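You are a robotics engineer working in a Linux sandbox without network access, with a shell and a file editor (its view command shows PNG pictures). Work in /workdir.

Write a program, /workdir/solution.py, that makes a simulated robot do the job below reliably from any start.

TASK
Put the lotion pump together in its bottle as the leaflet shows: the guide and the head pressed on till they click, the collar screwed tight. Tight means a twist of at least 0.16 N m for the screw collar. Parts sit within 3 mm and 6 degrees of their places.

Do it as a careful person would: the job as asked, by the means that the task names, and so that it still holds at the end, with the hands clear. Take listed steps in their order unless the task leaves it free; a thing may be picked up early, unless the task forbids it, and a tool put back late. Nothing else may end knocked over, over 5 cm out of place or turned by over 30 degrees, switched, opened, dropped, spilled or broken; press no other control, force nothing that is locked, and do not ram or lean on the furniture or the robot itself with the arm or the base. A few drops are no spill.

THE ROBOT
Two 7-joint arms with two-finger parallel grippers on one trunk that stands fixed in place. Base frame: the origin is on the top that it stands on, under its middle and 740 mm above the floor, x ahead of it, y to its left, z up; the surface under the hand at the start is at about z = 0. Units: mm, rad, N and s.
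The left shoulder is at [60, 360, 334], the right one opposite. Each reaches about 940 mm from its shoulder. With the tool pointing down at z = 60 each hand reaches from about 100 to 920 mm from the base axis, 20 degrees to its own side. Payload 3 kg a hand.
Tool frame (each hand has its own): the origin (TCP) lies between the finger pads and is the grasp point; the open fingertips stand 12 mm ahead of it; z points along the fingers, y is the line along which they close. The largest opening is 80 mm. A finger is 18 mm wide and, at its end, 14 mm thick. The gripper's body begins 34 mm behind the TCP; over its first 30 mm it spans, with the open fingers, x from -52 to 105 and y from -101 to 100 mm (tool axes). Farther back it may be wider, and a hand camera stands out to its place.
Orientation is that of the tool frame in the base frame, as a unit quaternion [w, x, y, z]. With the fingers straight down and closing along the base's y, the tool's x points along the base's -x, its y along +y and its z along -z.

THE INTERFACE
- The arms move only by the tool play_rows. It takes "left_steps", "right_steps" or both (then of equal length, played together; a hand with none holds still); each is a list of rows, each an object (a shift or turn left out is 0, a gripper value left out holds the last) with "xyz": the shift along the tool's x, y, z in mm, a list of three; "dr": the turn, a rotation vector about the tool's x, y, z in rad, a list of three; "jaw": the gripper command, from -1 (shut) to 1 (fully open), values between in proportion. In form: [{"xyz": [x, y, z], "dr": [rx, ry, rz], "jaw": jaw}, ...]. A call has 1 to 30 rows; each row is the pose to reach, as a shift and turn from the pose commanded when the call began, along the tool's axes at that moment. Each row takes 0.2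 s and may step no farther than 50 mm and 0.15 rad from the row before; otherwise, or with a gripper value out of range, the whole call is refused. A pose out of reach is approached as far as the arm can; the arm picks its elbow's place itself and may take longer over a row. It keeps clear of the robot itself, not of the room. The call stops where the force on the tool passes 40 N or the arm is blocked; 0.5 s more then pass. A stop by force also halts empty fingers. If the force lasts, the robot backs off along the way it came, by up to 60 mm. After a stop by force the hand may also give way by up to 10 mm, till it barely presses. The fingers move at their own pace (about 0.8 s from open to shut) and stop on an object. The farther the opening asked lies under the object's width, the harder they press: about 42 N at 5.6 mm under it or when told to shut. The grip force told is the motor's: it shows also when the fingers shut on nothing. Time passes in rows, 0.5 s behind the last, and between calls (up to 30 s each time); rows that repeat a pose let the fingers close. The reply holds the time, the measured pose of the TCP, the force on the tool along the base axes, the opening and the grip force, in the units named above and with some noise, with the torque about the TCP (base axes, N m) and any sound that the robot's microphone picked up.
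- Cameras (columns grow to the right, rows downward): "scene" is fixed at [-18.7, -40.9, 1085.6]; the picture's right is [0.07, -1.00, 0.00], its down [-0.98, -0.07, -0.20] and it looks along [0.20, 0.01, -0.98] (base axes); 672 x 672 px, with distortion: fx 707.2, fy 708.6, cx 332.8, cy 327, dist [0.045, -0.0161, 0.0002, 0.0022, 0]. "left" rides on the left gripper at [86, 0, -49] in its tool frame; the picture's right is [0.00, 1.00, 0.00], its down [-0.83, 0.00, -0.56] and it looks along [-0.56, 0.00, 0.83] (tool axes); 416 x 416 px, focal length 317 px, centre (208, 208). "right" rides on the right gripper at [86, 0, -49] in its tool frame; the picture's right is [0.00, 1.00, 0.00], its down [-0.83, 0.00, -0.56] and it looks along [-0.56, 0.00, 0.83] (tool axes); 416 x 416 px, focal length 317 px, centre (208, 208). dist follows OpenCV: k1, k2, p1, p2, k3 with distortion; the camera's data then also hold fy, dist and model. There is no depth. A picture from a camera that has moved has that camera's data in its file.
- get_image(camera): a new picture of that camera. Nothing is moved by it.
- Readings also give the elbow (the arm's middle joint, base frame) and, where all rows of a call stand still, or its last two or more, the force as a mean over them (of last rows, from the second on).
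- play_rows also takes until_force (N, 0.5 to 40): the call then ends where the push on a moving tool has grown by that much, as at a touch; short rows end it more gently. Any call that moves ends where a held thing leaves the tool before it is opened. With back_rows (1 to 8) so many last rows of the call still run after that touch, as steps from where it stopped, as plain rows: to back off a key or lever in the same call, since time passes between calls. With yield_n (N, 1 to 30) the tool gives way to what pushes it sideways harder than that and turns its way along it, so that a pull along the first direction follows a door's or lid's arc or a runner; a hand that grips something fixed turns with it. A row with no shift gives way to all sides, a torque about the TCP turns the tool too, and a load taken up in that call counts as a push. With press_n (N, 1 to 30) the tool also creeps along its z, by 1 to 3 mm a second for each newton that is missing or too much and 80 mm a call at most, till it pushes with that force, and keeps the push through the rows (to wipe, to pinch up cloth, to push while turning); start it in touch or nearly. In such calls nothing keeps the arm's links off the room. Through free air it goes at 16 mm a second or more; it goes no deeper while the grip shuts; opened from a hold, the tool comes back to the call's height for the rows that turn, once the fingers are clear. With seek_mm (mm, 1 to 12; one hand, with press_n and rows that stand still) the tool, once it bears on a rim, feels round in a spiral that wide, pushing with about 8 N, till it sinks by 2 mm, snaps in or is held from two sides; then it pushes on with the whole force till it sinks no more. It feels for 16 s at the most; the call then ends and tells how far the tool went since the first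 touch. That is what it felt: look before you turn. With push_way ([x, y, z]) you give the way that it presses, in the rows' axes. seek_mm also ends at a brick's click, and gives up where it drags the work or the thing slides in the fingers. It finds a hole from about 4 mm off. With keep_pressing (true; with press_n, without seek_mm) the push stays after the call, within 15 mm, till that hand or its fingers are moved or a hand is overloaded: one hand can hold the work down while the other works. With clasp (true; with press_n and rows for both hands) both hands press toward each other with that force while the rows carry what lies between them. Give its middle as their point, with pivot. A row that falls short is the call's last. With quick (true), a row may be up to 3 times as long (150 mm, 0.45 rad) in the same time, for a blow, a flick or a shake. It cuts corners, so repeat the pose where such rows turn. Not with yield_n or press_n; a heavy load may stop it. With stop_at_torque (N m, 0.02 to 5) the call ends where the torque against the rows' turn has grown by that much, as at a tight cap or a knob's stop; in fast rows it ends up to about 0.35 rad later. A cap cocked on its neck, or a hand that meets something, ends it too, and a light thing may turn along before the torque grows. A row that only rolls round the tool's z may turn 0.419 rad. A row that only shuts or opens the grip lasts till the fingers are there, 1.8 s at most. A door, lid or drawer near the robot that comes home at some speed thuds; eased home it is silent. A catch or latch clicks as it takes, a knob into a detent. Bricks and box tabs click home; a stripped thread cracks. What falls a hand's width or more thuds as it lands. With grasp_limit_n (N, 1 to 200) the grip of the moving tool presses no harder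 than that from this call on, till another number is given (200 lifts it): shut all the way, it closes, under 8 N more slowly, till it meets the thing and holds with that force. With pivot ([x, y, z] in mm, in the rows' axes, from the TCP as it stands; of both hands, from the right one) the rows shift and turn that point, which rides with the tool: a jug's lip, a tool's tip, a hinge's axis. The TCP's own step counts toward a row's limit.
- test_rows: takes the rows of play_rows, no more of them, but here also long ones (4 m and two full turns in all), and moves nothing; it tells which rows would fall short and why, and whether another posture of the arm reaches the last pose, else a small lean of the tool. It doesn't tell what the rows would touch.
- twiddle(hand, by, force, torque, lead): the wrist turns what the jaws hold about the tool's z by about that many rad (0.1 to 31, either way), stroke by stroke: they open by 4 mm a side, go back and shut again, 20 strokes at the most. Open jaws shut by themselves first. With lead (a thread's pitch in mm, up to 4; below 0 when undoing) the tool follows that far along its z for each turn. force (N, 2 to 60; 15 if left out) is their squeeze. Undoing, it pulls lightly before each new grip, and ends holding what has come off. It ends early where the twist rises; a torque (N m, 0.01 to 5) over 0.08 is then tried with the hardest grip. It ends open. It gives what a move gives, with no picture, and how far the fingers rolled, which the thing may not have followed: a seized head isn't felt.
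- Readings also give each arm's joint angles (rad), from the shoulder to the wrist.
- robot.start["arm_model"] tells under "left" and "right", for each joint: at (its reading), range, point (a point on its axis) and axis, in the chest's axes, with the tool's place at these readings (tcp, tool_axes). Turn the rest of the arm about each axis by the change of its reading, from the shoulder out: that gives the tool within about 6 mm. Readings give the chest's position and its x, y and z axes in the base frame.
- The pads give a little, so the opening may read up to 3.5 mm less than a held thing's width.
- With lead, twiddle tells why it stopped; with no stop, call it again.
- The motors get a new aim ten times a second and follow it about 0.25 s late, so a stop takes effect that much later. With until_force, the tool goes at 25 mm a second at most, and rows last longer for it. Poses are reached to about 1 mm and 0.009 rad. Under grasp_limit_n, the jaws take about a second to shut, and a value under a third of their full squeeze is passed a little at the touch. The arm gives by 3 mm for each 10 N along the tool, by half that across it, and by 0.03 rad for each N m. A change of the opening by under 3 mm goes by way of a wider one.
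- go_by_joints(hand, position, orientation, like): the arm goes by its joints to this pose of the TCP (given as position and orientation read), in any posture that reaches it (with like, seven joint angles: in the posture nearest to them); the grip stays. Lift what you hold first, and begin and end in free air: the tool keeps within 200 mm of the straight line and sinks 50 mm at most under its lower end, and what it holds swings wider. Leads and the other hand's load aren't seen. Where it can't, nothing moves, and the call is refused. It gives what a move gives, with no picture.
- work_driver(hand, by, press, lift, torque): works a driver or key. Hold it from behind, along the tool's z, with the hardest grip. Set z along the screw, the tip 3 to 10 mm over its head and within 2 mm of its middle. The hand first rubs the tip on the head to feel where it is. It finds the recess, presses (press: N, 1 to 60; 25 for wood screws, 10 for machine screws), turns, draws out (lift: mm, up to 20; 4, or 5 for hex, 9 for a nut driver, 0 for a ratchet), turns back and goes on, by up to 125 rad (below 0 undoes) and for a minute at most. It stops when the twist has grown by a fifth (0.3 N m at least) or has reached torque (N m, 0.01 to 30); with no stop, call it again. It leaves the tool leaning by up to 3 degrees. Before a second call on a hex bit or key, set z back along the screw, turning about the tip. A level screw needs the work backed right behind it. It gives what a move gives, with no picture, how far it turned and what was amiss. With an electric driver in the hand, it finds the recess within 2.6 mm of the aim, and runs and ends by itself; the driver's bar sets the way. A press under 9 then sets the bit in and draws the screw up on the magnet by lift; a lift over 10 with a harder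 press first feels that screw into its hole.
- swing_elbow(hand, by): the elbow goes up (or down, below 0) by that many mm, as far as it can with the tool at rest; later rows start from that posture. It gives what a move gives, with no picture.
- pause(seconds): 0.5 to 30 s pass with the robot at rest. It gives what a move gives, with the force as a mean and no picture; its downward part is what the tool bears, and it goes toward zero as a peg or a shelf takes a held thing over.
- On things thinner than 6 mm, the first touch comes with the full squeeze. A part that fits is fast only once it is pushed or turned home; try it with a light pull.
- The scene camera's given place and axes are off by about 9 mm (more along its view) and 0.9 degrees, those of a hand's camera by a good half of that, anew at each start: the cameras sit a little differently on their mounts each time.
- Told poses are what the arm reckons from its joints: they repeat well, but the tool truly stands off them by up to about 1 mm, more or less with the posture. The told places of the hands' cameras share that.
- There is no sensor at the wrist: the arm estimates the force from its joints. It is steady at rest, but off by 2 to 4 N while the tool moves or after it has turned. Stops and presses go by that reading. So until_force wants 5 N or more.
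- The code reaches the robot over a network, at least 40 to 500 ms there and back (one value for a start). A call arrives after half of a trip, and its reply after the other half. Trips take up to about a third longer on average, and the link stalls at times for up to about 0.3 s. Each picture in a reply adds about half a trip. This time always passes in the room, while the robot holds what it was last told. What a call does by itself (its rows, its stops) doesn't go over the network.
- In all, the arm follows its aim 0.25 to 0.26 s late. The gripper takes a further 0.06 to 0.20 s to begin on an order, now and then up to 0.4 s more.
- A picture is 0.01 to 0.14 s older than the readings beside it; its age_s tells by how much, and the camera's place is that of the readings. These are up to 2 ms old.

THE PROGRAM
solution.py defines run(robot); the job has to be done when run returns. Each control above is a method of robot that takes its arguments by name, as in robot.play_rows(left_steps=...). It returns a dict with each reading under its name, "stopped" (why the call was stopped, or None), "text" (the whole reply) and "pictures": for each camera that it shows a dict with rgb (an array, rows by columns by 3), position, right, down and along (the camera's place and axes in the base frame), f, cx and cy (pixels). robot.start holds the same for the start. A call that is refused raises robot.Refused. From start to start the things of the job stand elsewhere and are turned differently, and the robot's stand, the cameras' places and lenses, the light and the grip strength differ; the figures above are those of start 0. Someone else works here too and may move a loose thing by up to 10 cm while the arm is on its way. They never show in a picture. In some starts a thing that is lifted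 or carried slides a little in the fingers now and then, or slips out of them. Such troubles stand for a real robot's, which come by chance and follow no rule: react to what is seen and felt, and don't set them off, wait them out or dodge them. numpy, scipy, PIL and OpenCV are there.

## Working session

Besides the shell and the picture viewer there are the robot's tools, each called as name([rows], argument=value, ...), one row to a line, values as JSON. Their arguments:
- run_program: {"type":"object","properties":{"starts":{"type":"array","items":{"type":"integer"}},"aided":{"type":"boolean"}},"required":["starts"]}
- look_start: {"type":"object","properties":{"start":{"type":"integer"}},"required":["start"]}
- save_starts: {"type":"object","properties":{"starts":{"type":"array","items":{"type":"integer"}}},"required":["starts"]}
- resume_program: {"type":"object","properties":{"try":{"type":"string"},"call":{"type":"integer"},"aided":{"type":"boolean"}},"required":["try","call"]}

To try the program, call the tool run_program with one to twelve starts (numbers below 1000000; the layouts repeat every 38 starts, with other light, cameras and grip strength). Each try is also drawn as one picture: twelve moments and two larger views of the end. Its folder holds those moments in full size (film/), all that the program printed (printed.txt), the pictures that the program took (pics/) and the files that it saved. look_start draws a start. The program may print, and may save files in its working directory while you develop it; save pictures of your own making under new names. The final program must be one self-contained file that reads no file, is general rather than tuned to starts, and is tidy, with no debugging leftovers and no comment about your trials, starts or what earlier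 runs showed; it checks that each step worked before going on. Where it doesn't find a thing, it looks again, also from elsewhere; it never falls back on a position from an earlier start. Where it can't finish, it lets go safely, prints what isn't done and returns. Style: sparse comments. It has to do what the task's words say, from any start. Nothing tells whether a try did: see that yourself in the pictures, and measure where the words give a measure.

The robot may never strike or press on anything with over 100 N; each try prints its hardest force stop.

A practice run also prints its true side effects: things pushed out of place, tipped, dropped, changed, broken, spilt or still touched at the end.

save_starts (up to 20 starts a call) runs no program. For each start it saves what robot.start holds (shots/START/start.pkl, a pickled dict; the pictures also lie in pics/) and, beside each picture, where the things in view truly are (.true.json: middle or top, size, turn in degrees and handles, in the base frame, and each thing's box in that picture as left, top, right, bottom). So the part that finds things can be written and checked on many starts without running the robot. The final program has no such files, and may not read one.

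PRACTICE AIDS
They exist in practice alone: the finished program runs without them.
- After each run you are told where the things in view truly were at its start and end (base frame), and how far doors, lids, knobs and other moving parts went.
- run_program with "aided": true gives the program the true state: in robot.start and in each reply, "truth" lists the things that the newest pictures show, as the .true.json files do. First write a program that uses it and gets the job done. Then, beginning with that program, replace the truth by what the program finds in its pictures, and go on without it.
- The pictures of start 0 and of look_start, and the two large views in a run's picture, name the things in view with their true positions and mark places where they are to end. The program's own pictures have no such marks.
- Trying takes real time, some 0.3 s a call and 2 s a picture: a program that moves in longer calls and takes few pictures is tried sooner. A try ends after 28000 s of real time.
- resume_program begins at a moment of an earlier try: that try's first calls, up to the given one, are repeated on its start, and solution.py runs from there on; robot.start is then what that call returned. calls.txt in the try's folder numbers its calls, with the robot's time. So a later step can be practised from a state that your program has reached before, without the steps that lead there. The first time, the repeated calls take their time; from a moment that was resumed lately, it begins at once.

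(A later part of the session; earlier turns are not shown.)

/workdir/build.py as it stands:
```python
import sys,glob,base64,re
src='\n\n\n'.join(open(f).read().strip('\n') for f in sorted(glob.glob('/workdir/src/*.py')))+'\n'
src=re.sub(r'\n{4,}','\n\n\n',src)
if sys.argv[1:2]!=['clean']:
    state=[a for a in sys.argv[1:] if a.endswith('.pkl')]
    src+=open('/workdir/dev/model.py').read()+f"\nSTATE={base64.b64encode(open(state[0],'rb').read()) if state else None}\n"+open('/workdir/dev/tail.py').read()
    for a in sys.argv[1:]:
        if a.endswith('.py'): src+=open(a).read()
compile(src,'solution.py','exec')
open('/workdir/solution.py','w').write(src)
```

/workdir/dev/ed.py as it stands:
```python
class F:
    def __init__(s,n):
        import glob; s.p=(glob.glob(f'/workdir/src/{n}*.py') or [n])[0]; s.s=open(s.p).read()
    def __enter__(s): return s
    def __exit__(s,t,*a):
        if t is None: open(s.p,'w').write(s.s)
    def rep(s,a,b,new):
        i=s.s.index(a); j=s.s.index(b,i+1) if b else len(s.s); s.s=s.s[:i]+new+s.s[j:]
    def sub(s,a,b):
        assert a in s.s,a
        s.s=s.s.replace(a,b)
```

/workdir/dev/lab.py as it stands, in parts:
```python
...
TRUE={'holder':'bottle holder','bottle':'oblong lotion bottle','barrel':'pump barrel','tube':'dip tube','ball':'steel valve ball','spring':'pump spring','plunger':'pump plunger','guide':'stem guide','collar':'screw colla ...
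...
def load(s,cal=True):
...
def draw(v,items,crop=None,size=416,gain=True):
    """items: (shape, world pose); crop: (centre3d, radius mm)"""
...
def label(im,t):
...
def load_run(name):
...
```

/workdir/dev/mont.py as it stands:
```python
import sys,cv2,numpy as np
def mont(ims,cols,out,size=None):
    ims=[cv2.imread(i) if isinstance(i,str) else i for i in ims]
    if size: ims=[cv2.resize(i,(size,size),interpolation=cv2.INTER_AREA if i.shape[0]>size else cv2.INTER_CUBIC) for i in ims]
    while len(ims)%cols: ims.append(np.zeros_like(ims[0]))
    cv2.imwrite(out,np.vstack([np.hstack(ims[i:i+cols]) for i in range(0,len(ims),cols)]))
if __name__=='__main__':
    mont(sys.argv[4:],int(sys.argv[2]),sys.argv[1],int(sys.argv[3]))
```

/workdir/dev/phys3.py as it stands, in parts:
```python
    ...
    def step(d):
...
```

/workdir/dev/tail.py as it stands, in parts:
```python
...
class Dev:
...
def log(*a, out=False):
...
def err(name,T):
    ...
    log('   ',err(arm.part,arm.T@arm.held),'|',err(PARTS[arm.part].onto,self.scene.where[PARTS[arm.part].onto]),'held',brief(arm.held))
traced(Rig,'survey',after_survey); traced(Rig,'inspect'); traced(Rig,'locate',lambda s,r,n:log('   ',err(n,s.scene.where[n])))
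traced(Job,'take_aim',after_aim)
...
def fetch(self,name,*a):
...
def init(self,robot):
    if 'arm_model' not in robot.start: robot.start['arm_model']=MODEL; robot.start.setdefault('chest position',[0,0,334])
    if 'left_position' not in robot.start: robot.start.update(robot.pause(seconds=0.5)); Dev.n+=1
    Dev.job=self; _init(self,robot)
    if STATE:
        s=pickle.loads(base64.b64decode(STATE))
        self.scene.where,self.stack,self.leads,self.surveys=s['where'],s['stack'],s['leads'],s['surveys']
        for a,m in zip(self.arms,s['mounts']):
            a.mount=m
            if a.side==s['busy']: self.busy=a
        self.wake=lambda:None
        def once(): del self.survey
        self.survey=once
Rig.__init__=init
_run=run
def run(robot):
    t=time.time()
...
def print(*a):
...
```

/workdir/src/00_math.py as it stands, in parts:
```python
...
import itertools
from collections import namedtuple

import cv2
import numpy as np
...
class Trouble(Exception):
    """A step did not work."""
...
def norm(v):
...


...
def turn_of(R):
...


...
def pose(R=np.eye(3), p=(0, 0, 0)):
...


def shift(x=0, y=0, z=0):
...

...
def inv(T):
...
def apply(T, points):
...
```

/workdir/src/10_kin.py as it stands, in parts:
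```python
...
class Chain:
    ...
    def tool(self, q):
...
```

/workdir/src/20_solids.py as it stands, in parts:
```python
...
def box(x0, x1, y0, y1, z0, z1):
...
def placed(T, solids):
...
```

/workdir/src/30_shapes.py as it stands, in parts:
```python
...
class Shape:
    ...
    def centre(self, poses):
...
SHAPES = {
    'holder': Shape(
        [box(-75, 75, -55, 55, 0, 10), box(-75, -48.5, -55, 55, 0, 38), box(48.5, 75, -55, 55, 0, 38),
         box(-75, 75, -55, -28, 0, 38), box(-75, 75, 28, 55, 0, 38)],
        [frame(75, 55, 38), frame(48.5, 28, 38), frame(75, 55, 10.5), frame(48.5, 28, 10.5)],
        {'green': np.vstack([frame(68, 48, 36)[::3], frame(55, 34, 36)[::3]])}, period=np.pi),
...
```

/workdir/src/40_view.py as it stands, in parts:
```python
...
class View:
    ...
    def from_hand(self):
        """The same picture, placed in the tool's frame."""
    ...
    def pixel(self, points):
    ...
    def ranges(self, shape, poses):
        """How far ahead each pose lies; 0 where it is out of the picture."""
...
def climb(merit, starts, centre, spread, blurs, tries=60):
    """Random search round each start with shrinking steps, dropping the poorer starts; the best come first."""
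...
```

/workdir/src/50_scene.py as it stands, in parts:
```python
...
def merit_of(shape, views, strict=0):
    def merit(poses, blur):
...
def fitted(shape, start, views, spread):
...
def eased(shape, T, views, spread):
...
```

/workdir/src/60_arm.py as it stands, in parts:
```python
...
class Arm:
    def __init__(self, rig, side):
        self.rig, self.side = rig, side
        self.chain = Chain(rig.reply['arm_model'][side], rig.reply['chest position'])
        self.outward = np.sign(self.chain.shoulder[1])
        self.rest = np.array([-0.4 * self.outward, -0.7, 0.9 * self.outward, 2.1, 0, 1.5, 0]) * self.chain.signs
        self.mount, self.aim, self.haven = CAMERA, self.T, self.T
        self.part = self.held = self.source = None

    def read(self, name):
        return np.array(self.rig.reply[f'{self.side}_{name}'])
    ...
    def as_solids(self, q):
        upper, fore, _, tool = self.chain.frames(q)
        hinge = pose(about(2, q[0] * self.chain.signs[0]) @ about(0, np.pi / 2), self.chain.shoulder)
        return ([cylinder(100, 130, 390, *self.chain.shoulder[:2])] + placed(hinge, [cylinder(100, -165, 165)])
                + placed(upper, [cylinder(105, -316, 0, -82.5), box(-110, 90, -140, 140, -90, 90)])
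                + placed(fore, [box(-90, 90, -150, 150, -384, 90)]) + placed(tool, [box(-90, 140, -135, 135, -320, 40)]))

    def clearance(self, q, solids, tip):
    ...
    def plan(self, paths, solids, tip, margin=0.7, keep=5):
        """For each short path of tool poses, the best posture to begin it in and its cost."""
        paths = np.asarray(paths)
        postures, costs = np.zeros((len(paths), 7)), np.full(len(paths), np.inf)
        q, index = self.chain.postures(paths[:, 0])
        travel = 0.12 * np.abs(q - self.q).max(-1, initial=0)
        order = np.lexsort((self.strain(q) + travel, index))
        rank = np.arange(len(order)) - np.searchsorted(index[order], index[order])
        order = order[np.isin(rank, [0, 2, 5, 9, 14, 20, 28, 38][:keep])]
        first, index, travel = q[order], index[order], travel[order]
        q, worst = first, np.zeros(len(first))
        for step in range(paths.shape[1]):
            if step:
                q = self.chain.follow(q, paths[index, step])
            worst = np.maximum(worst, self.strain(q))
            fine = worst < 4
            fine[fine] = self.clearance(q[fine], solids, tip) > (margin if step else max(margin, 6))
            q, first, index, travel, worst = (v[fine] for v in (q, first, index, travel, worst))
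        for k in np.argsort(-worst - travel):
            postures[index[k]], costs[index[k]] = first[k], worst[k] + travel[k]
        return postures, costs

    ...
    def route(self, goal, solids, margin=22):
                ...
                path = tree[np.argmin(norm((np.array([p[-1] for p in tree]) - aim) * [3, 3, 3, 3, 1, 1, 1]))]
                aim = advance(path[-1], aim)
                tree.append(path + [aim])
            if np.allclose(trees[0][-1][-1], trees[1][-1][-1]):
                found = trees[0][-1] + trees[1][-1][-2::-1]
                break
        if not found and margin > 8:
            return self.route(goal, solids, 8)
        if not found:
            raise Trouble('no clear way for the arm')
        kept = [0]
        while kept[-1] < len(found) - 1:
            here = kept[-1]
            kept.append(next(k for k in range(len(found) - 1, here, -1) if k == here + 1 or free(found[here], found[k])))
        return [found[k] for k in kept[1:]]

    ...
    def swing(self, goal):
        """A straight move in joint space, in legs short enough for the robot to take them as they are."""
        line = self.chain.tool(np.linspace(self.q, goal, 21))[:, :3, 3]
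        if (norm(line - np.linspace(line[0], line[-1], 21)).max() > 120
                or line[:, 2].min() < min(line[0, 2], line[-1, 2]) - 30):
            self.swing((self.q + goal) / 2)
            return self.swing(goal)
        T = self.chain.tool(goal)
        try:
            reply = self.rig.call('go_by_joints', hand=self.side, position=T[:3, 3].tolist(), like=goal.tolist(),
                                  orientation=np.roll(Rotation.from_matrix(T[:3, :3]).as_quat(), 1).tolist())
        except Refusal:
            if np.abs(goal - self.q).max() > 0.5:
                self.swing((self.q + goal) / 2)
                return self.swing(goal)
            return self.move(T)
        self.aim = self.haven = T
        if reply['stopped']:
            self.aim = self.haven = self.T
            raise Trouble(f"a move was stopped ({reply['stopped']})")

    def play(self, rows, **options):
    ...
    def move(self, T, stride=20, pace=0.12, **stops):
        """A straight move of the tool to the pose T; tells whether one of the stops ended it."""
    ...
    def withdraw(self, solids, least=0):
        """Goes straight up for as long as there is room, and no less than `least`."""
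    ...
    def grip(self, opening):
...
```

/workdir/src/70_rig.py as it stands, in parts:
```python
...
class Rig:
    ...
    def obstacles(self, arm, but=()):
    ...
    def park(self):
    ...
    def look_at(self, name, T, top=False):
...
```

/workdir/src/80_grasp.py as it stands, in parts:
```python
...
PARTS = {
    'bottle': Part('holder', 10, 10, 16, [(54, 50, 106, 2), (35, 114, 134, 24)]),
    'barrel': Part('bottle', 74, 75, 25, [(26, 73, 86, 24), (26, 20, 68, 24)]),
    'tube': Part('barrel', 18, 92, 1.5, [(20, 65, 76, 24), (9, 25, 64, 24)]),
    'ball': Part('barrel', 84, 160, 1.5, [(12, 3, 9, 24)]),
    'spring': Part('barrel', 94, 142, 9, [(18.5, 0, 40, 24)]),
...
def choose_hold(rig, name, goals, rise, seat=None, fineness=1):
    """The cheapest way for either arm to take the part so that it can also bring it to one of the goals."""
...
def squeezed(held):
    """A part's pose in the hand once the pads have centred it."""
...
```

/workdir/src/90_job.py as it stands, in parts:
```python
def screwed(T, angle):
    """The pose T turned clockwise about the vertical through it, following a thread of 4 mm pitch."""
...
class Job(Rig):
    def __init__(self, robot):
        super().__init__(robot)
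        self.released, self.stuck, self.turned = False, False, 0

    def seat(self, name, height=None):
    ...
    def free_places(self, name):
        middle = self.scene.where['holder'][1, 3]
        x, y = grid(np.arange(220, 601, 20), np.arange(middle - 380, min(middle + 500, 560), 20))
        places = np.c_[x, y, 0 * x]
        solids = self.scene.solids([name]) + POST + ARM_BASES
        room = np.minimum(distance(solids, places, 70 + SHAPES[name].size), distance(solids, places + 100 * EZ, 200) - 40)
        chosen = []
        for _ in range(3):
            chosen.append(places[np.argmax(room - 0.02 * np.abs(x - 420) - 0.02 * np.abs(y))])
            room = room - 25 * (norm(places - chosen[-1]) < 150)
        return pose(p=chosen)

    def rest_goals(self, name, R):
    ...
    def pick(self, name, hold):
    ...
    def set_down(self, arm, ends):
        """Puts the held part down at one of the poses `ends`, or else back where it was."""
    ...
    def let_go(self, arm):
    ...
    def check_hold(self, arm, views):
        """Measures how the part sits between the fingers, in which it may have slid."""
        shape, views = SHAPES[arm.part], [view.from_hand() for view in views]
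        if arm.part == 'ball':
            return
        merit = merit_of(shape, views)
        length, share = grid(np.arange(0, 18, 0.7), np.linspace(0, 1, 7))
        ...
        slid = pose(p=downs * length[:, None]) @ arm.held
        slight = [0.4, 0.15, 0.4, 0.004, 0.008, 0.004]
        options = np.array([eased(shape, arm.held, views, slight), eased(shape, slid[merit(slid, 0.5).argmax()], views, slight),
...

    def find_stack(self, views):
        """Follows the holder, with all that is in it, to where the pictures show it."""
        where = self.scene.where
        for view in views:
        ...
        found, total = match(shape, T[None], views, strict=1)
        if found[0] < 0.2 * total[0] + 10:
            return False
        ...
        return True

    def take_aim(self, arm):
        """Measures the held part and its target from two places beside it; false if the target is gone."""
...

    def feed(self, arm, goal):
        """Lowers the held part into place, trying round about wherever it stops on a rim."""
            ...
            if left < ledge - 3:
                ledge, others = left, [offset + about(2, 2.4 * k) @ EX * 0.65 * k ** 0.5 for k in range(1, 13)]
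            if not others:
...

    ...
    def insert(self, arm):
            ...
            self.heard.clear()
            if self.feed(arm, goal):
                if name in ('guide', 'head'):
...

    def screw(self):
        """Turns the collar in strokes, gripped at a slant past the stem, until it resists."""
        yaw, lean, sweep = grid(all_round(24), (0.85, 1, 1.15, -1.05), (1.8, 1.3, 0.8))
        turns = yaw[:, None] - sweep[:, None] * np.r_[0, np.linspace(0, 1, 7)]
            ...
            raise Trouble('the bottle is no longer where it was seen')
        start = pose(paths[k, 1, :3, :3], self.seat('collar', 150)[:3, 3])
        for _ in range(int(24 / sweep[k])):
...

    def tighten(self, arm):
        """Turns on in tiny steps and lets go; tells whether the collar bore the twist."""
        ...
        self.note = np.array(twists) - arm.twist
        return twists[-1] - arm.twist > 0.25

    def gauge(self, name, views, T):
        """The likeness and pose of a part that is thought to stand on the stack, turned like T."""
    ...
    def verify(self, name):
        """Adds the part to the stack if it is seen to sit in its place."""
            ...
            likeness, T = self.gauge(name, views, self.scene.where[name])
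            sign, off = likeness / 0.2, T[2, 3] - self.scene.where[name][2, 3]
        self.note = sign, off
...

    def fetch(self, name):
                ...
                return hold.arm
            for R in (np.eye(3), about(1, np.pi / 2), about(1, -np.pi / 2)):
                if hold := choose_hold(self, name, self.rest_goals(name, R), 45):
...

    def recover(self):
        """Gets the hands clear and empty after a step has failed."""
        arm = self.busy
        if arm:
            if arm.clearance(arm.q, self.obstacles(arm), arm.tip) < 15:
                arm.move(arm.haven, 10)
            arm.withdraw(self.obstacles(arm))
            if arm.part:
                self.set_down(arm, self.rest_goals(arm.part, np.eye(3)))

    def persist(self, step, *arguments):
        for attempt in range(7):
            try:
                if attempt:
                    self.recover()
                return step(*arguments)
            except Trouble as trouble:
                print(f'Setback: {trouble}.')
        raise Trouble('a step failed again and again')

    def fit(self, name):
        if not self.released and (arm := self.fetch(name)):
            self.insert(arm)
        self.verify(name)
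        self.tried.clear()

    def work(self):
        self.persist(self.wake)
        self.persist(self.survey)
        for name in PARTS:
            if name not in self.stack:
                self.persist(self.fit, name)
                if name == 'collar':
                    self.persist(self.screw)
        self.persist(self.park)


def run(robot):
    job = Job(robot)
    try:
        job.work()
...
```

```bash
cd /workdir; cat > dev/t4.py <<'E'
exec(open('/workdir/dev/lab.py').read())
import re
for a in sys.argv[1:]:
    run,name=a.split(':'); V=load_run(run)
    ks=[k for k,x in enumerate(V.raw) if x['part']==name]
    for i in range(0,len(ks)-2,3):
        views=[V[k] for k in ks[i:i+3]]; v=views[-1]; shape=SHAPES[name]; hv=[u.from_hand() for u in views]; merit=merit_of(shape,hv)
        t=v.truth.get(TRUE[name]); 
        def show(tag,H):
            W=v.tool@H; h=apply(W,shape.hull); c=(h.min(0)+h.max(0))/2
            print('   ',tag,f'{merit(H[None],0)[0]:.0f}',c-t['centre'],'yaw',round((np.degrees(np.arctan2(W[1,0],W[0,0]))-t['yaw']+90)%180-90,1),'tilt',np.degrees(W[:2,2]))
        print(a,ks[i],v.opening,t['size'] if 'size' in t else t)
        show('held',v.held)
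        show('old',fitted(shape,v.held,hv,[3,.2,3,.005,.08,.005]))
        H=fitted(shape,v.held,hv,[3,.3,3,.06,.06,.06]); show('all',H); H=squeezed(H); show('sq',H); show('eased',eased(shape,H,hv,[0.4, 0.15, 0.4, 0.004, 0.008, 0.004]))
E
python3 dev/t4.py 037_8:bottle 037_2:bottle 037_4:bottle 036_12:bottle
```

```text
037_8:bottle 20 34.8 [95.0, 54.0, 134.0]
    held 1853 [0.42 0.37 1.37] yaw -0.5 tilt [ 0.05 -0.16]
    old 1880 [0.83 0.18 1.9 ] yaw -0.5 tilt [-0.42 -0.19]
    all 1871 [1.03 0.09 2.06] yaw -0.4 tilt [-0.65 -0.15]
    sq 1683 [0.57 0.52 2.17] yaw -0.4 tilt [-0.27 -0.51]
    eased 1884 [0.81 0.18 1.96] yaw -0.4 tilt [-0.42 -0.2 ]
037_8:bottle 23 34.5 [95.0, 54.0, 134.0]
    held 317 [0.82 0.87 3.6 ] yaw 4.5 tilt [ 0.15 -0.12]
    old 967 [0.3  0.75 1.36] yaw 3.1 tilt [-0.05 -0.61]
    all 1841 [0.11 0.31 0.93] yaw -0.2 tilt [ 0.16 -0.14]
    sq 1818 [-0.07  0.48  0.84] yaw -0.2 tilt [ 0.36 -0.33]
    eased 1835 [0.03 0.35 0.86] yaw -0.3 tilt [ 0.23 -0.17]
037_8:bottle 26 34.3 [95.0, 54.0, 134.0]
    held 211 [ 1.6   1.56 -1.3 ] yaw 7.5 tilt [-0.09  0.17]
    old 707 [2.93 3.38 1.15] yaw 7.6 tilt [-4.22 -3.83]
    all 1849 [ 0.1  -0.11  1.24] yaw -0.4 tilt [-0.12  0.35]
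    sq 1816 [-0.15  0.12  1.32] yaw -0.4 tilt [0.09 0.15]
    eased 1838 [ 0.   -0.06  1.22] yaw -0.4 tilt [-0.02  0.3 ]
037_8:bottle 29 34.8 [95.0, 54.0, 134.0]
    held 424 [0.16 0.84 0.27] yaw -0.4 tilt [-0.22 -0.22]
    old 892 [ 3.15 -1.25  3.13] yaw 0.1 tilt [ 0.37 -1.42]
    all 576 [ 0.83 -0.38 -2.15] yaw -0.7 tilt [ 0.57 -0.63]
    sq 568 [ 1.13 -0.06 -2.14] yaw -0.8 tilt [ 0.4  -0.81]
    eased 545 [ 1.05 -0.43 -1.74] yaw -0.6 tilt [ 0.57 -0.72]
037_2:bottle 20 33.6 [95.0, 54.0, 134.0]
    held 1072 [-0.68  0.22  0.88] yaw -0.1 tilt [-0.05  0.1 ]
    old 1216 [ 1.1  -5.67 -0.91] yaw -0.6 tilt [-1.45  6.1 ]
    all 1102 [ 1.07 -5.5  -0.22] yaw 2.0 tilt [-1.46  6.82]
    sq 838 [ 0.87 -5.55 -0.27] yaw 2.0 tilt [-1.82  6.72]
    eased 1046 [ 0.87 -5.66 -0.54] yaw 1.7 tilt [-1.43  6.53]
037_4:bottle 20 33.8 [95.0, 54.0, 134.0]
    held 1750 [0.73 0.27 1.5 ] yaw -0.2 tilt [0.16 0.06]
    old 1893 [0.58 0.28 1.24] yaw 0.1 tilt [ 0.07 -0.07]
    all 1974 [ 0.58 -0.06  1.06] yaw 0.1 tilt [0.08 0.6 ]
    sq 1907 [0.67 0.28 1.2 ] yaw 0.1 tilt [-0.04  0.11]
    eased 1951 [0.58 0.19 1.36] yaw 0.1 tilt [0.09 0.13]
036_12:bottle 38 35.0 [95.0, 54.0, 134.0]
    held 925 [ 0.76 -0.46 -0.34] yaw -0.4 tilt [0.03 0.12]
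    old 1008 [ 0.48 -1.64 -0.37] yaw -0.4 tilt [-0.75 -1.05]
    all 1004 [ 0.64 -1.73 -0.33] yaw -0.4 tilt [-0.9  -1.01]
    sq 966 [ 0.29 -1.59 -0.24] yaw -0.4 tilt [-0.5  -1.17]
    eased 987 [ 0.45 -1.69 -0.13] yaw -0.4 tilt [-0.74 -1.1 ]
```

```bash
cd /workdir; cat > /tmp/e.py <<'E'
import sys; sys.path.insert(0,'dev')
from ed import F
with F('90') as f:
    f.rep("        slight = [0.4, 0.15","    def find_stack",'''        spread = [2, 0.2, 2, 0.05, 0.06, 0.05] if shape.period else [2, 0.2, 2, 0.004, 0.06, 0.004]
        swung = climb(merit, slid[::15], inv(arm.held)[:3, 3], spread, 3 * 0.7 ** np.arange(7))[0]
        options = np.array([eased(shape, T, views, [0.4, 0.15, 0.4, 0.004, 0.008, 0.004])
                            for T in (arm.held, slid[merit(slid, 0.5).argmax()], squeezed(swung))])
        arm.held = options[np.argmax((merit(options, 0) - [0, 10, 30]) / [1, 1.15, 1.5])]

''')
    f.rep("        if found[0] < 0.2 * total[0] + 10:","    def take_aim",'''        if found[0] > 0.2 * total[0] + 30:
            where.update({name: T @ inv(where['holder']) @ where[name] for name in self.stack})
        return found[0] > 0.2 * total[0] - 25

''')
    f.sub('''"""Follows the holder, with all that is in it, to where the pictures show it."""''','''"""Follows the holder, with all that is in it, to where the pictures show it; false if they show it gone."""''')
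    f.sub("likeness / 0.2,","likeness / 0.3,")
    f.sub("def feed(self, arm, goal):","def feed(self, arm, goal, tries):")
    f.sub("for k in range(1, 13)]","for k in range(1, tries)]")
    f.sub('''        for _ in range(3):
            goals, rise = self.goals(name)
            k = self.hover''','''        for tries in (5, 9, 13):
            goals, rise = self.goals(name)
            k = self.hover''')
    f.sub("self.feed(arm, goal)","self.feed(arm, goal, tries)")
with F('dev/tail.py') as f:
    f.sub("lambda s,r,n:log('   ',err(n,s.scene.where[n])))","lambda s,r,n:r and log('   ',err(n,s.scene.where[n])))")
E
python3 /tmp/e.py; cat > dev/t4.py <<'E'
exec(open('/workdir/dev/lab.py').read())
import types
for a in sys.argv[1:]:
  run,*names=a.split(':'); V=load_run(run)
  for name in names or [n for n in PARTS if n!='ball']:
    ks=[k for k,x in enumerate(V.raw) if x['part']==name]
    for i in range(0,len(ks)-2,3):
        views=[V[k] for k in ks[i:i+3]]; v=views[-1]; shape=SHAPES[name]; hv=[u.from_hand() for u in views]; merit=merit_of(shape,hv)
        t=v.truth.get(TRUE[name]); 
        if not t: continue
        def show(H):
            W=v.tool@H; h=apply(W,shape.hull); c=(h.min(0)+h.max(0))/2 if name!='head' else apply(W,[20.5,0,12])
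            return f"{merit(H[None],0)[0]:.0f} {(c-t['centre']).round(1)}"+(f" y{(np.degrees(np.arctan2(W[1,0],W[0,0]))-t['yaw']+90)%180-90:.1f}" if shape.period else '')+f" t{np.degrees(norm(W[:2,2])):.1f}"
        src=[x['where'][name] for x in V.raw[:ks[i]] if name in x['where']][-1]
        arm=types.SimpleNamespace(part=name,held=v.held,T=v.tool,source=src); t0=time.time()
        Job.check_hold(None,arm,views)
        print(run,name,ks[i],show(v.held),'->',show(arm.held),f'{time.time()-t0:.1f}s')
E
python3 dev/t4.py 037_8 037_2 036_12 034_11 034_18
```

```text
037_8 bottle 20 1853 [0.4 0.4 1.4] y-0.5 t0.2 -> 1907 [0.8 0.2 1.8] y-0.5 t0.4 0.2s
037_8 bottle 23 317 [0.8 0.9 3.6] y4.5 t0.2 -> 1407 [1.4 1.5 0.4] y-0.6 t3.0 0.2s
037_8 bottle 26 211 [ 1.6  1.6 -1.3] y7.5 t0.2 -> 1539 [1.3 1.2 0.3] y-0.8 t2.9 0.2s
037_8 bottle 29 424 [0.2 0.8 0.3] y-0.4 t0.3 -> 742 [0.5 0.3 1.4] y-0.2 t0.3 0.2s
037_8 barrel 43 766 [ 1.1 -0.2  1.6] t0.0 -> 818 [ 0.8 -0.1  1.1] t0.7 0.2s
037_8 tube 52 623 [-0.1  0.1  0.8] t0.1 -> 709 [ 0.1 -0.1  0.7] t0.3 0.1s
037_8 spring 68 350 [0.8 0.5 3. ] t0.2 -> 354 [1.1 0.5 3.1] t0.7 0.2s
037_8 plunger 76 495 [ 0.2 -0.1  1.4] t0.4 -> 607 [ 0.5 -0.2  1.6] t0.6 0.1s
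037_8 guide 85 444 [-0.2 -0.2  2. ] t0.1 -> 496 [-0.1 -0.2  2.2] t0.1 0.1s
037_8 collar 94 70 [-0.3  0.2 11.1] t0.1 -> 620 [ 0.3 -0.1  1.9] t0.6 0.1s
037_8 head 104 546 [ 0.3 -0.4  0.8] y-0.4 t0.2 -> 670 [ 0.2 -0.3  1.4] y-0.5 t0.1 0.1s
037_2 bottle 20 1072 [-0.7  0.2  0.9] y-0.1 t0.1 -> 1147 [-0.6 -0.3  0.7] y0.0 t0.3 0.2s
037_2 barrel 29 251 [ 0.2 -0.   1. ] t0.1 -> 719 [0.4 0.1 1.5] t0.9 0.1s
037_2 tube 38 542 [-0.5  0.9  0.4] t0.2 -> 598 [-0.4  0.9  0.1] t0.5 0.1s
037_2 spring 54 372 [0.  0.2 0.5] t0.1 -> 476 [0.8 0.6 0.4] t0.1 0.2s
037_2 plunger 62 355 [-1.1 -0.7  0.5] t0.2 -> 586 [-0.6 -0.3  0.6] t0.2 0.1s
037_2 guide 87 197 [0.6 2.3 5.2] t0.3 -> 434 [0.1 1.4 1.2] t1.1 0.1s
037_2 collar 96 313 [-1.7 -1.8  2.4] t0.3 -> 677 [-0.7 -0.6  1.3] t0.9 0.1s
037_2 head 106 259 [-1.   0.   2.6] y3.0 t0.1 -> 316 [-0.8  0.1  2.9] y2.7 t0.2 0.1s
036_12 bottle 38 925 [ 0.8 -0.5 -0.3] y-0.4 t0.1 -> 1009 [ 0.8 -0.6  0.4] y-0.4 t0.0 0.1s
036_12 barrel 47 608 [0.4 0.1 1.9] t0.0 -> 655 [0.5 0.2 1.9] t0.5 0.1s
036_12 tube 56 679 [ 1.  -1.3 -0.7] t0.2 -> 753 [ 1.1 -1.3 -0.7] t0.3 0.1s
036_12 spring 72 512 [ 0.2 -0.4  0.4] t0.1 -> 502 [ 0.4 -0.5  0. ] t0.2 0.2s
036_12 plunger 80 535 [ 0.7 -1.1  0.8] t0.2 -> 692 [ 0.7 -0.6  0.6] t0.2 0.1s
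036_12 guide 89 358 [ 0.9 -0.   1.8] t0.4 -> 553 [ 0.9 -0.1  1.3] t0.2 0.1s
036_12 collar 98 551 [0.2 0.1 1.3] t0.1 -> 857 [ 0.3 -0.3  1.4] t0.3 0.1s
036_12 head 108 573 [1.1 0.2 1.1] y-1.8 t0.1 -> 594 [1.  0.2 1.3] y-1.4 t0.2 0.1s
034_11 bottle 20 2162 [0.2 0.1 0.5] y0.2 t0.0 -> 2438 [-0.   0.2  1.4] y0.1 t0.3 0.2s
034_11 barrel 29 828 [-1.   1.3  1.7] t0.2 -> 999 [-1.3  1.   1.5] t0.4 0.2s
034_11 tube 38 783 [ 0.7  1.7 -0.3] t0.2 -> 798 [ 0.7  1.8 -0.3] t0.5 0.1s
034_11 spring 54 476 [0.4 1.5 0.6] t0.2 -> 541 [0.2 0.9 0.3] t0.3 0.2s
034_11 plunger 62 143 [-1.1  0.3 -0.4] t0.2 -> 498 [ 0.2 -0.6  0.4] t0.3 0.1s
034_11 guide 71 694 [-0.5  0.4  1.5] t0.2 -> 704 [-0.1  0.5  1.1] t0.3 0.1s
034_11 collar 80 530 [-0.   1.8  0.6] t0.2 -> 1272 [-0.6  1.2  1. ] t0.5 0.1s
034_18 bottle 36 894 [ 0.1 -0.1 -0.4] y1.5 t0.0 -> 1263 [-0.1 -0.1  1.4] y0.9 t0.1 0.2s
034_18 barrel 45 686 [ 0.2 -0.4  0.9] t0.3 -> 699 [ 0.  -0.3  1.4] t0.3 0.1s
034_18 tube 54 472 [ 1.2 -0.8  0.3] t0.0 -> 499 [ 1.4 -0.7 -0.1] t0.1 0.1s
034_18 spring 70 275 [ 0.2 -0.4  1.5] t0.2 -> 298 [ 0.6 -0.5  1.4] t0.2 0.2s
034_18 plunger 78 357 [ 0.4 -1.  -0.3] t0.1 -> 455 [ 0.4 -1.   0. ] t0.7 0.1s
034_18 guide 87 106 [ 1.3 -0.9  2.5] t0.1 -> 401 [ 0.8 -0.6  2. ] t0.2 0.1s
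034_18 collar 114 786 [ 0.1 -0.7  1.2] t0.1 -> 852 [ 0.2 -0.8  0.9] t0.2 0.1s
```

```bash
cd /workdir; sed -i 's/swung = climb(merit, slid\[::15\], inv(arm.held)\[:3, 3\], spread, 3 \* 0.7 \*\* np.arange(7))\[0\]/swung = climb(merit, slid[::8], inv(arm.held)[:3, 3], spread, 3 * 0.7 ** np.arange(7), 200)[0]/; s/spread = \[2, 0.2, 2, 0.05, 0.06, 0.05\] if/spread = [2.5, 0.2, 2.5, 0.06, 0.06, 0.08] if/' src/90_job.py; python3 dev/t4.py 037_8:bottle:head 037_2:bottle:head 034_18:bottle; cat > /tmp/v.py <<'E'
exec(open('/workdir/dev/lab.py').read())
ims=[]
for r,k,n in (('037_8',23,'bottle'),('037_8',29,'bottle'),('037_8',31,'bottle'),('037_2',106,'head')):
    v=load_run(r)[k]; ims.append(label(draw(v,[(SHAPES[n],v.tool@v.held)]),k))
mont(ims,4,'/tmp/a.png')
E
python3 /tmp/v.py
```

```text
037_8 bottle 20 1853 [0.4 0.4 1.4] y-0.5 t0.2 -> 1907 [0.8 0.2 1.8] y-0.5 t0.4 0.6s
037_8 bottle 23 317 [0.8 0.9 3.6] y4.5 t0.2 -> 1845 [0.1 0.3 0.9] y-0.2 t0.3 0.6s
037_8 bottle 26 211 [ 1.6  1.6 -1.3] y7.5 t0.2 -> 1821 [ 0.  -0.1  1.2] y-0.4 t0.3 0.5s
037_8 bottle 29 424 [0.2 0.8 0.3] y-0.4 t0.3 -> 742 [0.5 0.3 1.4] y-0.2 t0.3 0.6s
037_8 head 104 546 [ 0.3 -0.4  0.8] y-0.4 t0.2 -> 670 [ 0.2 -0.3  1.4] y-0.5 t0.1 0.3s
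037_2 bottle 20 1072 [-0.7  0.2  0.9] y-0.1 t0.1 -> 1147 [-0.6 -0.3  0.7] y0.0 t0.3 0.5s
037_2 head 106 259 [-1.   0.   2.6] y3.0 t0.1 -> 316 [-0.8  0.1  2.9] y2.7 t0.2 0.3s
034_18 bottle 36 894 [ 0.1 -0.1 -0.4] y1.5 t0.0 -> 1263 [-0.1 -0.1  1.4] y0.9 t0.1 0.6s
```

View /tmp/a.png

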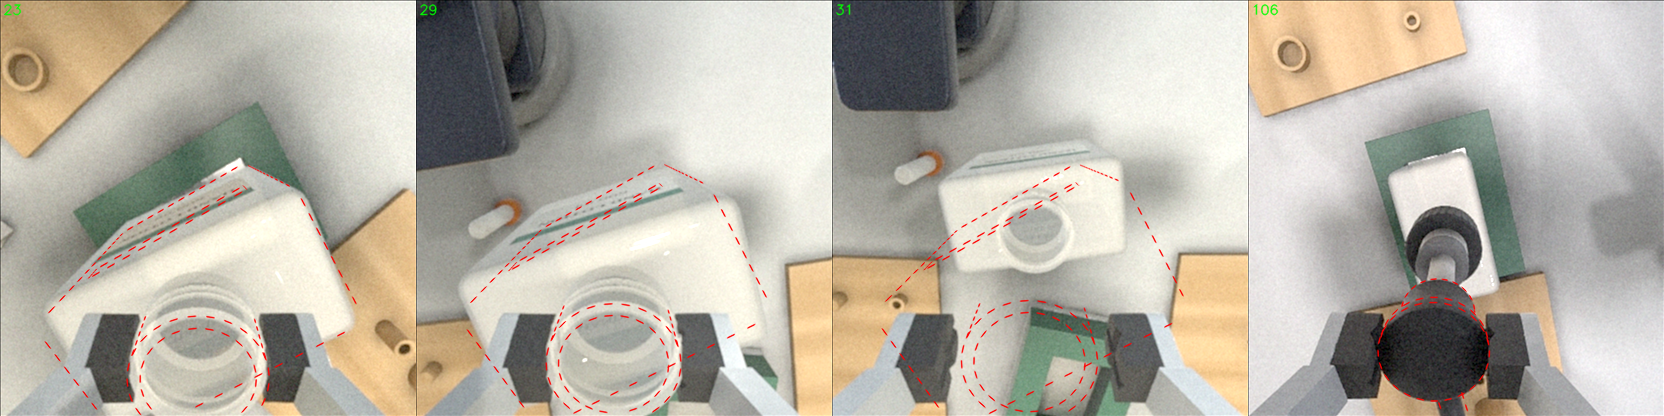

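```bash
cd /workdir; grep -h TWIST runs/03[567]*/log.txt; cat > /tmp/e.py <<'E'
import sys; sys.path.insert(0,'dev')
from ed import F
with F('00') as f:
    f.sub("from collections import namedtuple\n","from collections import namedtuple\nfrom contextlib import suppress\n")
with F('60') as f:
    f.sub("        self.part = self.held = self.source = None\n","        self.part = self.held = self.source = None\n        self.dead_ends = []\n")
    f.sub("        travel = 0.12 * np.abs(q - self.q).max(-1, initial=0)\n","        travel = 0.12 * np.abs(q - self.q).max(-1, initial=0) + sum(norm(q - end) < 0.8 for end in self.dead_ends)\n")
    f.sub("""        if not found:
            raise Trouble('no clear""","""        if not found:
            self.dead_ends.append(goal)
            raise Trouble('no clear""")
    f.sub("""            self.aim = self.haven = self.T
            raise Trouble(f"a move was""","""            self.aim = self.haven = self.T
            self.dead_ends.append(goal)
            raise Trouble(f"a move was""")
    f.sub("""+ placed(tool, [box(-90, 140, -135, 135, -320, 40)]))""","""+ placed(tool, [box(-90, 140, -135, 135, -320, 40)])
                + (placed(tool @ self.held, SHAPES[self.part].solids) if self.part else []))""")
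with F('90') as f:
    f.sub("        self.released, self.stuck, self.turned = False, False, 0\n","""        self.released = self.stuck = self.crossed = False
        self.turned = 0
        self.steps = [(f'fitting the {name}', self.fit, name) for name in PARTS]
        self.steps.insert(-1, ('tightening the collar', self.fasten))
""")
    f.rep("    def screw(self):","        yaw, lean, sweep",'''    def face_collar(self):
        """Brings a hand to the collar, slanted past the stem; gives the arm, its gripping pose and its stroke."""
''')
    f.rep("        start = pose(paths[k, 1, :3, :3]","    def tighten",'''        return arm, pose(paths[k, 1, :3, :3], self.seat('collar', 150)[:3, 3]), sweep[k]

    def stroke(self, arm, start, angle):
        """Grips the collar and turns it; tells whether it resisted."""
        arm.move(start, pace=0.145)
        if abs(arm.grip(0) - 42) > 4:
            arm.grip(60)
            raise Trouble('the fingers did not close on the collar')
        stopped = arm.move(screwed(start, angle), pace=0.14 if self.turned + angle < 11.5 else 0.06,
                           stop_at_torque=0.4 if angle > 0 else 1.2)
        self.turned -= turn_of(arm.T[:3, :3] @ start[:3, :3].T)[2]
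        return stopped

    def screw(self):
        """Turns the collar until it is tight, after undoing it if it had jammed on the way."""
        arm, start, sweep = self.face_collar()
        for _ in range(int(self.turned / sweep + 2) * self.crossed):
            self.stroke(arm, screwed(start, sweep), -sweep)
            arm.grip(60)
        self.crossed = False
        for _ in range(int(24 / sweep)):
            if self.stroke(arm, start, sweep) and self.tighten(arm):
                return arm.withdraw(self.obstacles(arm), 45)
            arm.grip(60)
        raise Trouble('the collar did not come tight')

    def fasten(self):
        self.screw()
        seat = self.seat('collar')
        if self.turned < 10 and self.gauge('collar', self.look_at('collar', seat, top=True), seat)[1][2, 3] > seat[2, 3] + 2:
            self.crossed = True
            raise Trouble('the collar jammed before it was down')
        self.scene.where['collar'] = seat

''')
    f.rep("            goals, rise = self.goals(name)\n            if hold","            for R in","""            goals, rise = self.goals(name)
            blinding = name == 'bottle' and T[2, 2] < 0.7
            if not blinding and (hold := choose_hold(self, name, goals, rise + 18, self.seat(name))):
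                self.pick(name, hold)
                return hold.arm
""")
    f.rep("    def recover(self):",None,'''    def recover(self):
        """Gets the hands clear and empty after a step has failed."""
        if arm := self.busy:
            with suppress(Trouble):
                if arm.clearance(arm.q, self.obstacles(arm), arm.tip) < 15:
                    arm.move(arm.haven, 10)
            with suppress(Trouble):
                arm.withdraw(self.obstacles(arm))
        for arm in self.arms:
            if arm.part:
                self.set_down(arm, self.rest_goals(arm.part, np.eye(3)))

    def persist(self, step, *arguments):
        """Tries a step several times and tells whether it worked."""
        for attempt in range(8):
            try:
                if attempt:
                    self.recover()
                step(*arguments)
                return True
            except Trouble as trouble:
                print(f'Setback: {trouble}.')
        return False

    def fit(self, name):
        if not self.released and (arm := self.fetch(name)):
            self.insert(arm)
        self.verify(name)
        self.tried.clear()

    def leave(self):
        """Empties the hands, by lowering a part where it is if need be, and takes them clear."""
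        with suppress(Trouble):
            self.recover()
        for arm in self.arms:
            if arm.part:
                arm.move(shift(z=-arm.T[2, 3]) @ arm.aim, until_force=6)
                self.let_go(arm)
        self.park()

    def work(self):
        if self.persist(self.wake) and self.persist(self.survey):
            while self.steps and self.persist(*self.steps[0][1:]):
                self.steps.pop(0)
        self.persist(self.leave)


def run(robot):
    job = Job(robot)
    job.work()
    print(f'Not done: {", ".join(step[0] for step in job.steps)}.' if job.steps else 'The pump is assembled.')
''')
with F('dev/tail.py') as f:
    f.sub("        self.wake=lambda:None\n","        self.wake=lambda:None\n")
    f.sub("_run=run\n","""_work=Job.work
def work(self):
    while len(self.steps[0])==2 and 'head' in Dev.resume or self.steps[0][-1] in self.stack: self.steps.pop(0)
    _work(self)
Job.work=work
Dev.resume=''
_run=run
""")
    f.sub("        self.scene.where,self.stack,self.leads,self.surveys=","        Dev.resume='head' if 'collar' in s['stack'] else ''\n        self.scene.where,self.stack,self.leads,self.surveys=")
E
python3 /tmp/e.py; python3 build.py; python3 dev/why.py 14:tube 36:spring 5:ball 13:bottle 13:head
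```

```text
 395  719.8   TWIST [0.05, 0.08, 0.26, 0.54] turned 13.2
 342  538.9   TWIST [-0.07, 0.23, 0.53] turned 12.6
 379  563.0   TWIST [0.0, 0.03, -0.02, 0.14, 0.13, 0.11, 0.23] turned 12.3
 390  578.3   TWIST [0.05, 0.16, 0.27, 0.29, 0.42, 0.47, 0.65] turned 13.0
 409  875.9   TWIST [0.13, 0.15, 0.64] turned 13.0
 339  481.3   TWIST [0.16, 0.03, 0.13, 0.22, 0.2, 0.3, 0.19] turned 4.1
 364  535.4   TWIST [0.14, 0.08, 0.29, 0.53, 0.76] turned 12.4
 504  721.5   TWIST [0.03, 0.01, 0.42, 0.6] turned 13.3
===== 14 tube [244.18 286.12   4.46] [0.04 0.99 0.13] holder [221.05 -27.57   0.  ] {'collar': 52.0, 'large board': 10.4}
(20, 65, 76, 24) grasps 5 table only 124
    [250.43 357.7   23.27] [-0.34  0.13 -0.93] [-0.04 -0.99 -0.13]
    [250.27 353.6   22.74] [-0.34 -0.06 -0.94] [ 0.03 -1.    0.06]
    [250.27 353.6   22.74] [-0.34 -0.06 -0.94] [-0.03  1.   -0.06]
    [250.43 357.7   23.27] [-0.34  0.13 -0.93] [0.04 0.99 0.13]
    [250.63 362.82  23.94] [-0.32  0.33 -0.89] [0.1  0.95 0.31]
   left ik 5 unstrained 5 clear 5 path [0, 0, 0, 0, 0] bring 45
   right ik 5 unstrained 5 clear 5 path [5, 5, 5, 5, 5] bring 41
(9, 25, 64, 24) grasps 2 table only 108
    [249.75 340.56  21.04] [-0.34 -0.06 -0.94] [ 0.03 -1.    0.06]
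    [249.75 340.56  21.04] [-0.34 -0.06 -0.94] [-0.03  1.   -0.06]
   left ik 2 unstrained 2 clear 2 path [0, 0, 0, 0, 0] bring 0
   right ik 2 unstrained 2 clear 2 path [2, 2, 2, 2, 2] bring 0
===== 36 spring [ 181.3  -408.42    9.15] [-0.93 -0.33  0.13] holder [ 259.97 -119.79    0.  ] {'small board': 1.6}
(18.5, 0, 40, 24) grasps 0 table only 128
===== 5 ball [442.18 -34.24   0.  ] [0. 0. 1.] holder [199.19 192.81   0.  ] {'leaflet': 1.8, 'small board': 30.5}
(12, 3, 9, 24) grasps 0 table only 504
===== 13 bottle [195.86 193.53  31.19] [-0.98  0.22 -0.04] holder [330.   -31.04   0.  ] {'large board': 1.5}
(54, 50, 106, 2) grasps 0 table only 0
(35, 114, 134, 24) grasps 0 table only 126
===== 13 head [ 140.87 -155.4    24.06] [ 0.   -0.01 -1.  ] holder [330.   -31.04   0.  ] {'small board': 38.3}
(32, 15, 22, 24) grasps 272 table only 362
   left ik 272 unstrained 272 clear 249 path [189, 189, 182, 182, 182] bring 0
   right ik 272 unstrained 272 clear 271 path [206, 199, 196, 196, 151] bring 0
(26, 0, 15, 24) grasps 455 table only 648
   left ik 453 unstrained 452 clear 367 path [294, 289, 283, 283, 283] bring 0
   right ik 455 unstrained 455 clear 454 path [328, 319, 310, 309, 254] bring 0
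```

```bash
cd /workdir; sed -i 's/return twists\[-1\] - arm.twist > 0.25/return twists[-1] - arm.twist > 0.35/' src/90_job.py; python3 build.py; cat > /tmp/v.py <<'E'
exec(open('/workdir/dev/lab.py').read())
ims=[]
for s,n,r in ((14,'tube',90),(36,'spring',70),(5,'ball',60),(13,'bottle',170)):
    arms,views,truth=load(s); W=pickle.load(open(f'/workdir/data/ref{s}.pkl','rb')); c=SHAPES[n].centre(W[n])
    vs=sorted([v for v in views if v.ranges(SHAPES[n],W[n])],key=lambda v:abs(v.pixel(apply(inv(v.T),c))-v.centre+60j)+0.3*norm(v.T[:3,3]-c))
    for v in vs[:2]: ims.append(label(draw(v,[(SHAPES[n],W[n])],(c,r),380),s))
mont(ims,4,'/tmp/a.png')
E
python3 /tmp/v.py
```

```text
(no output)
```

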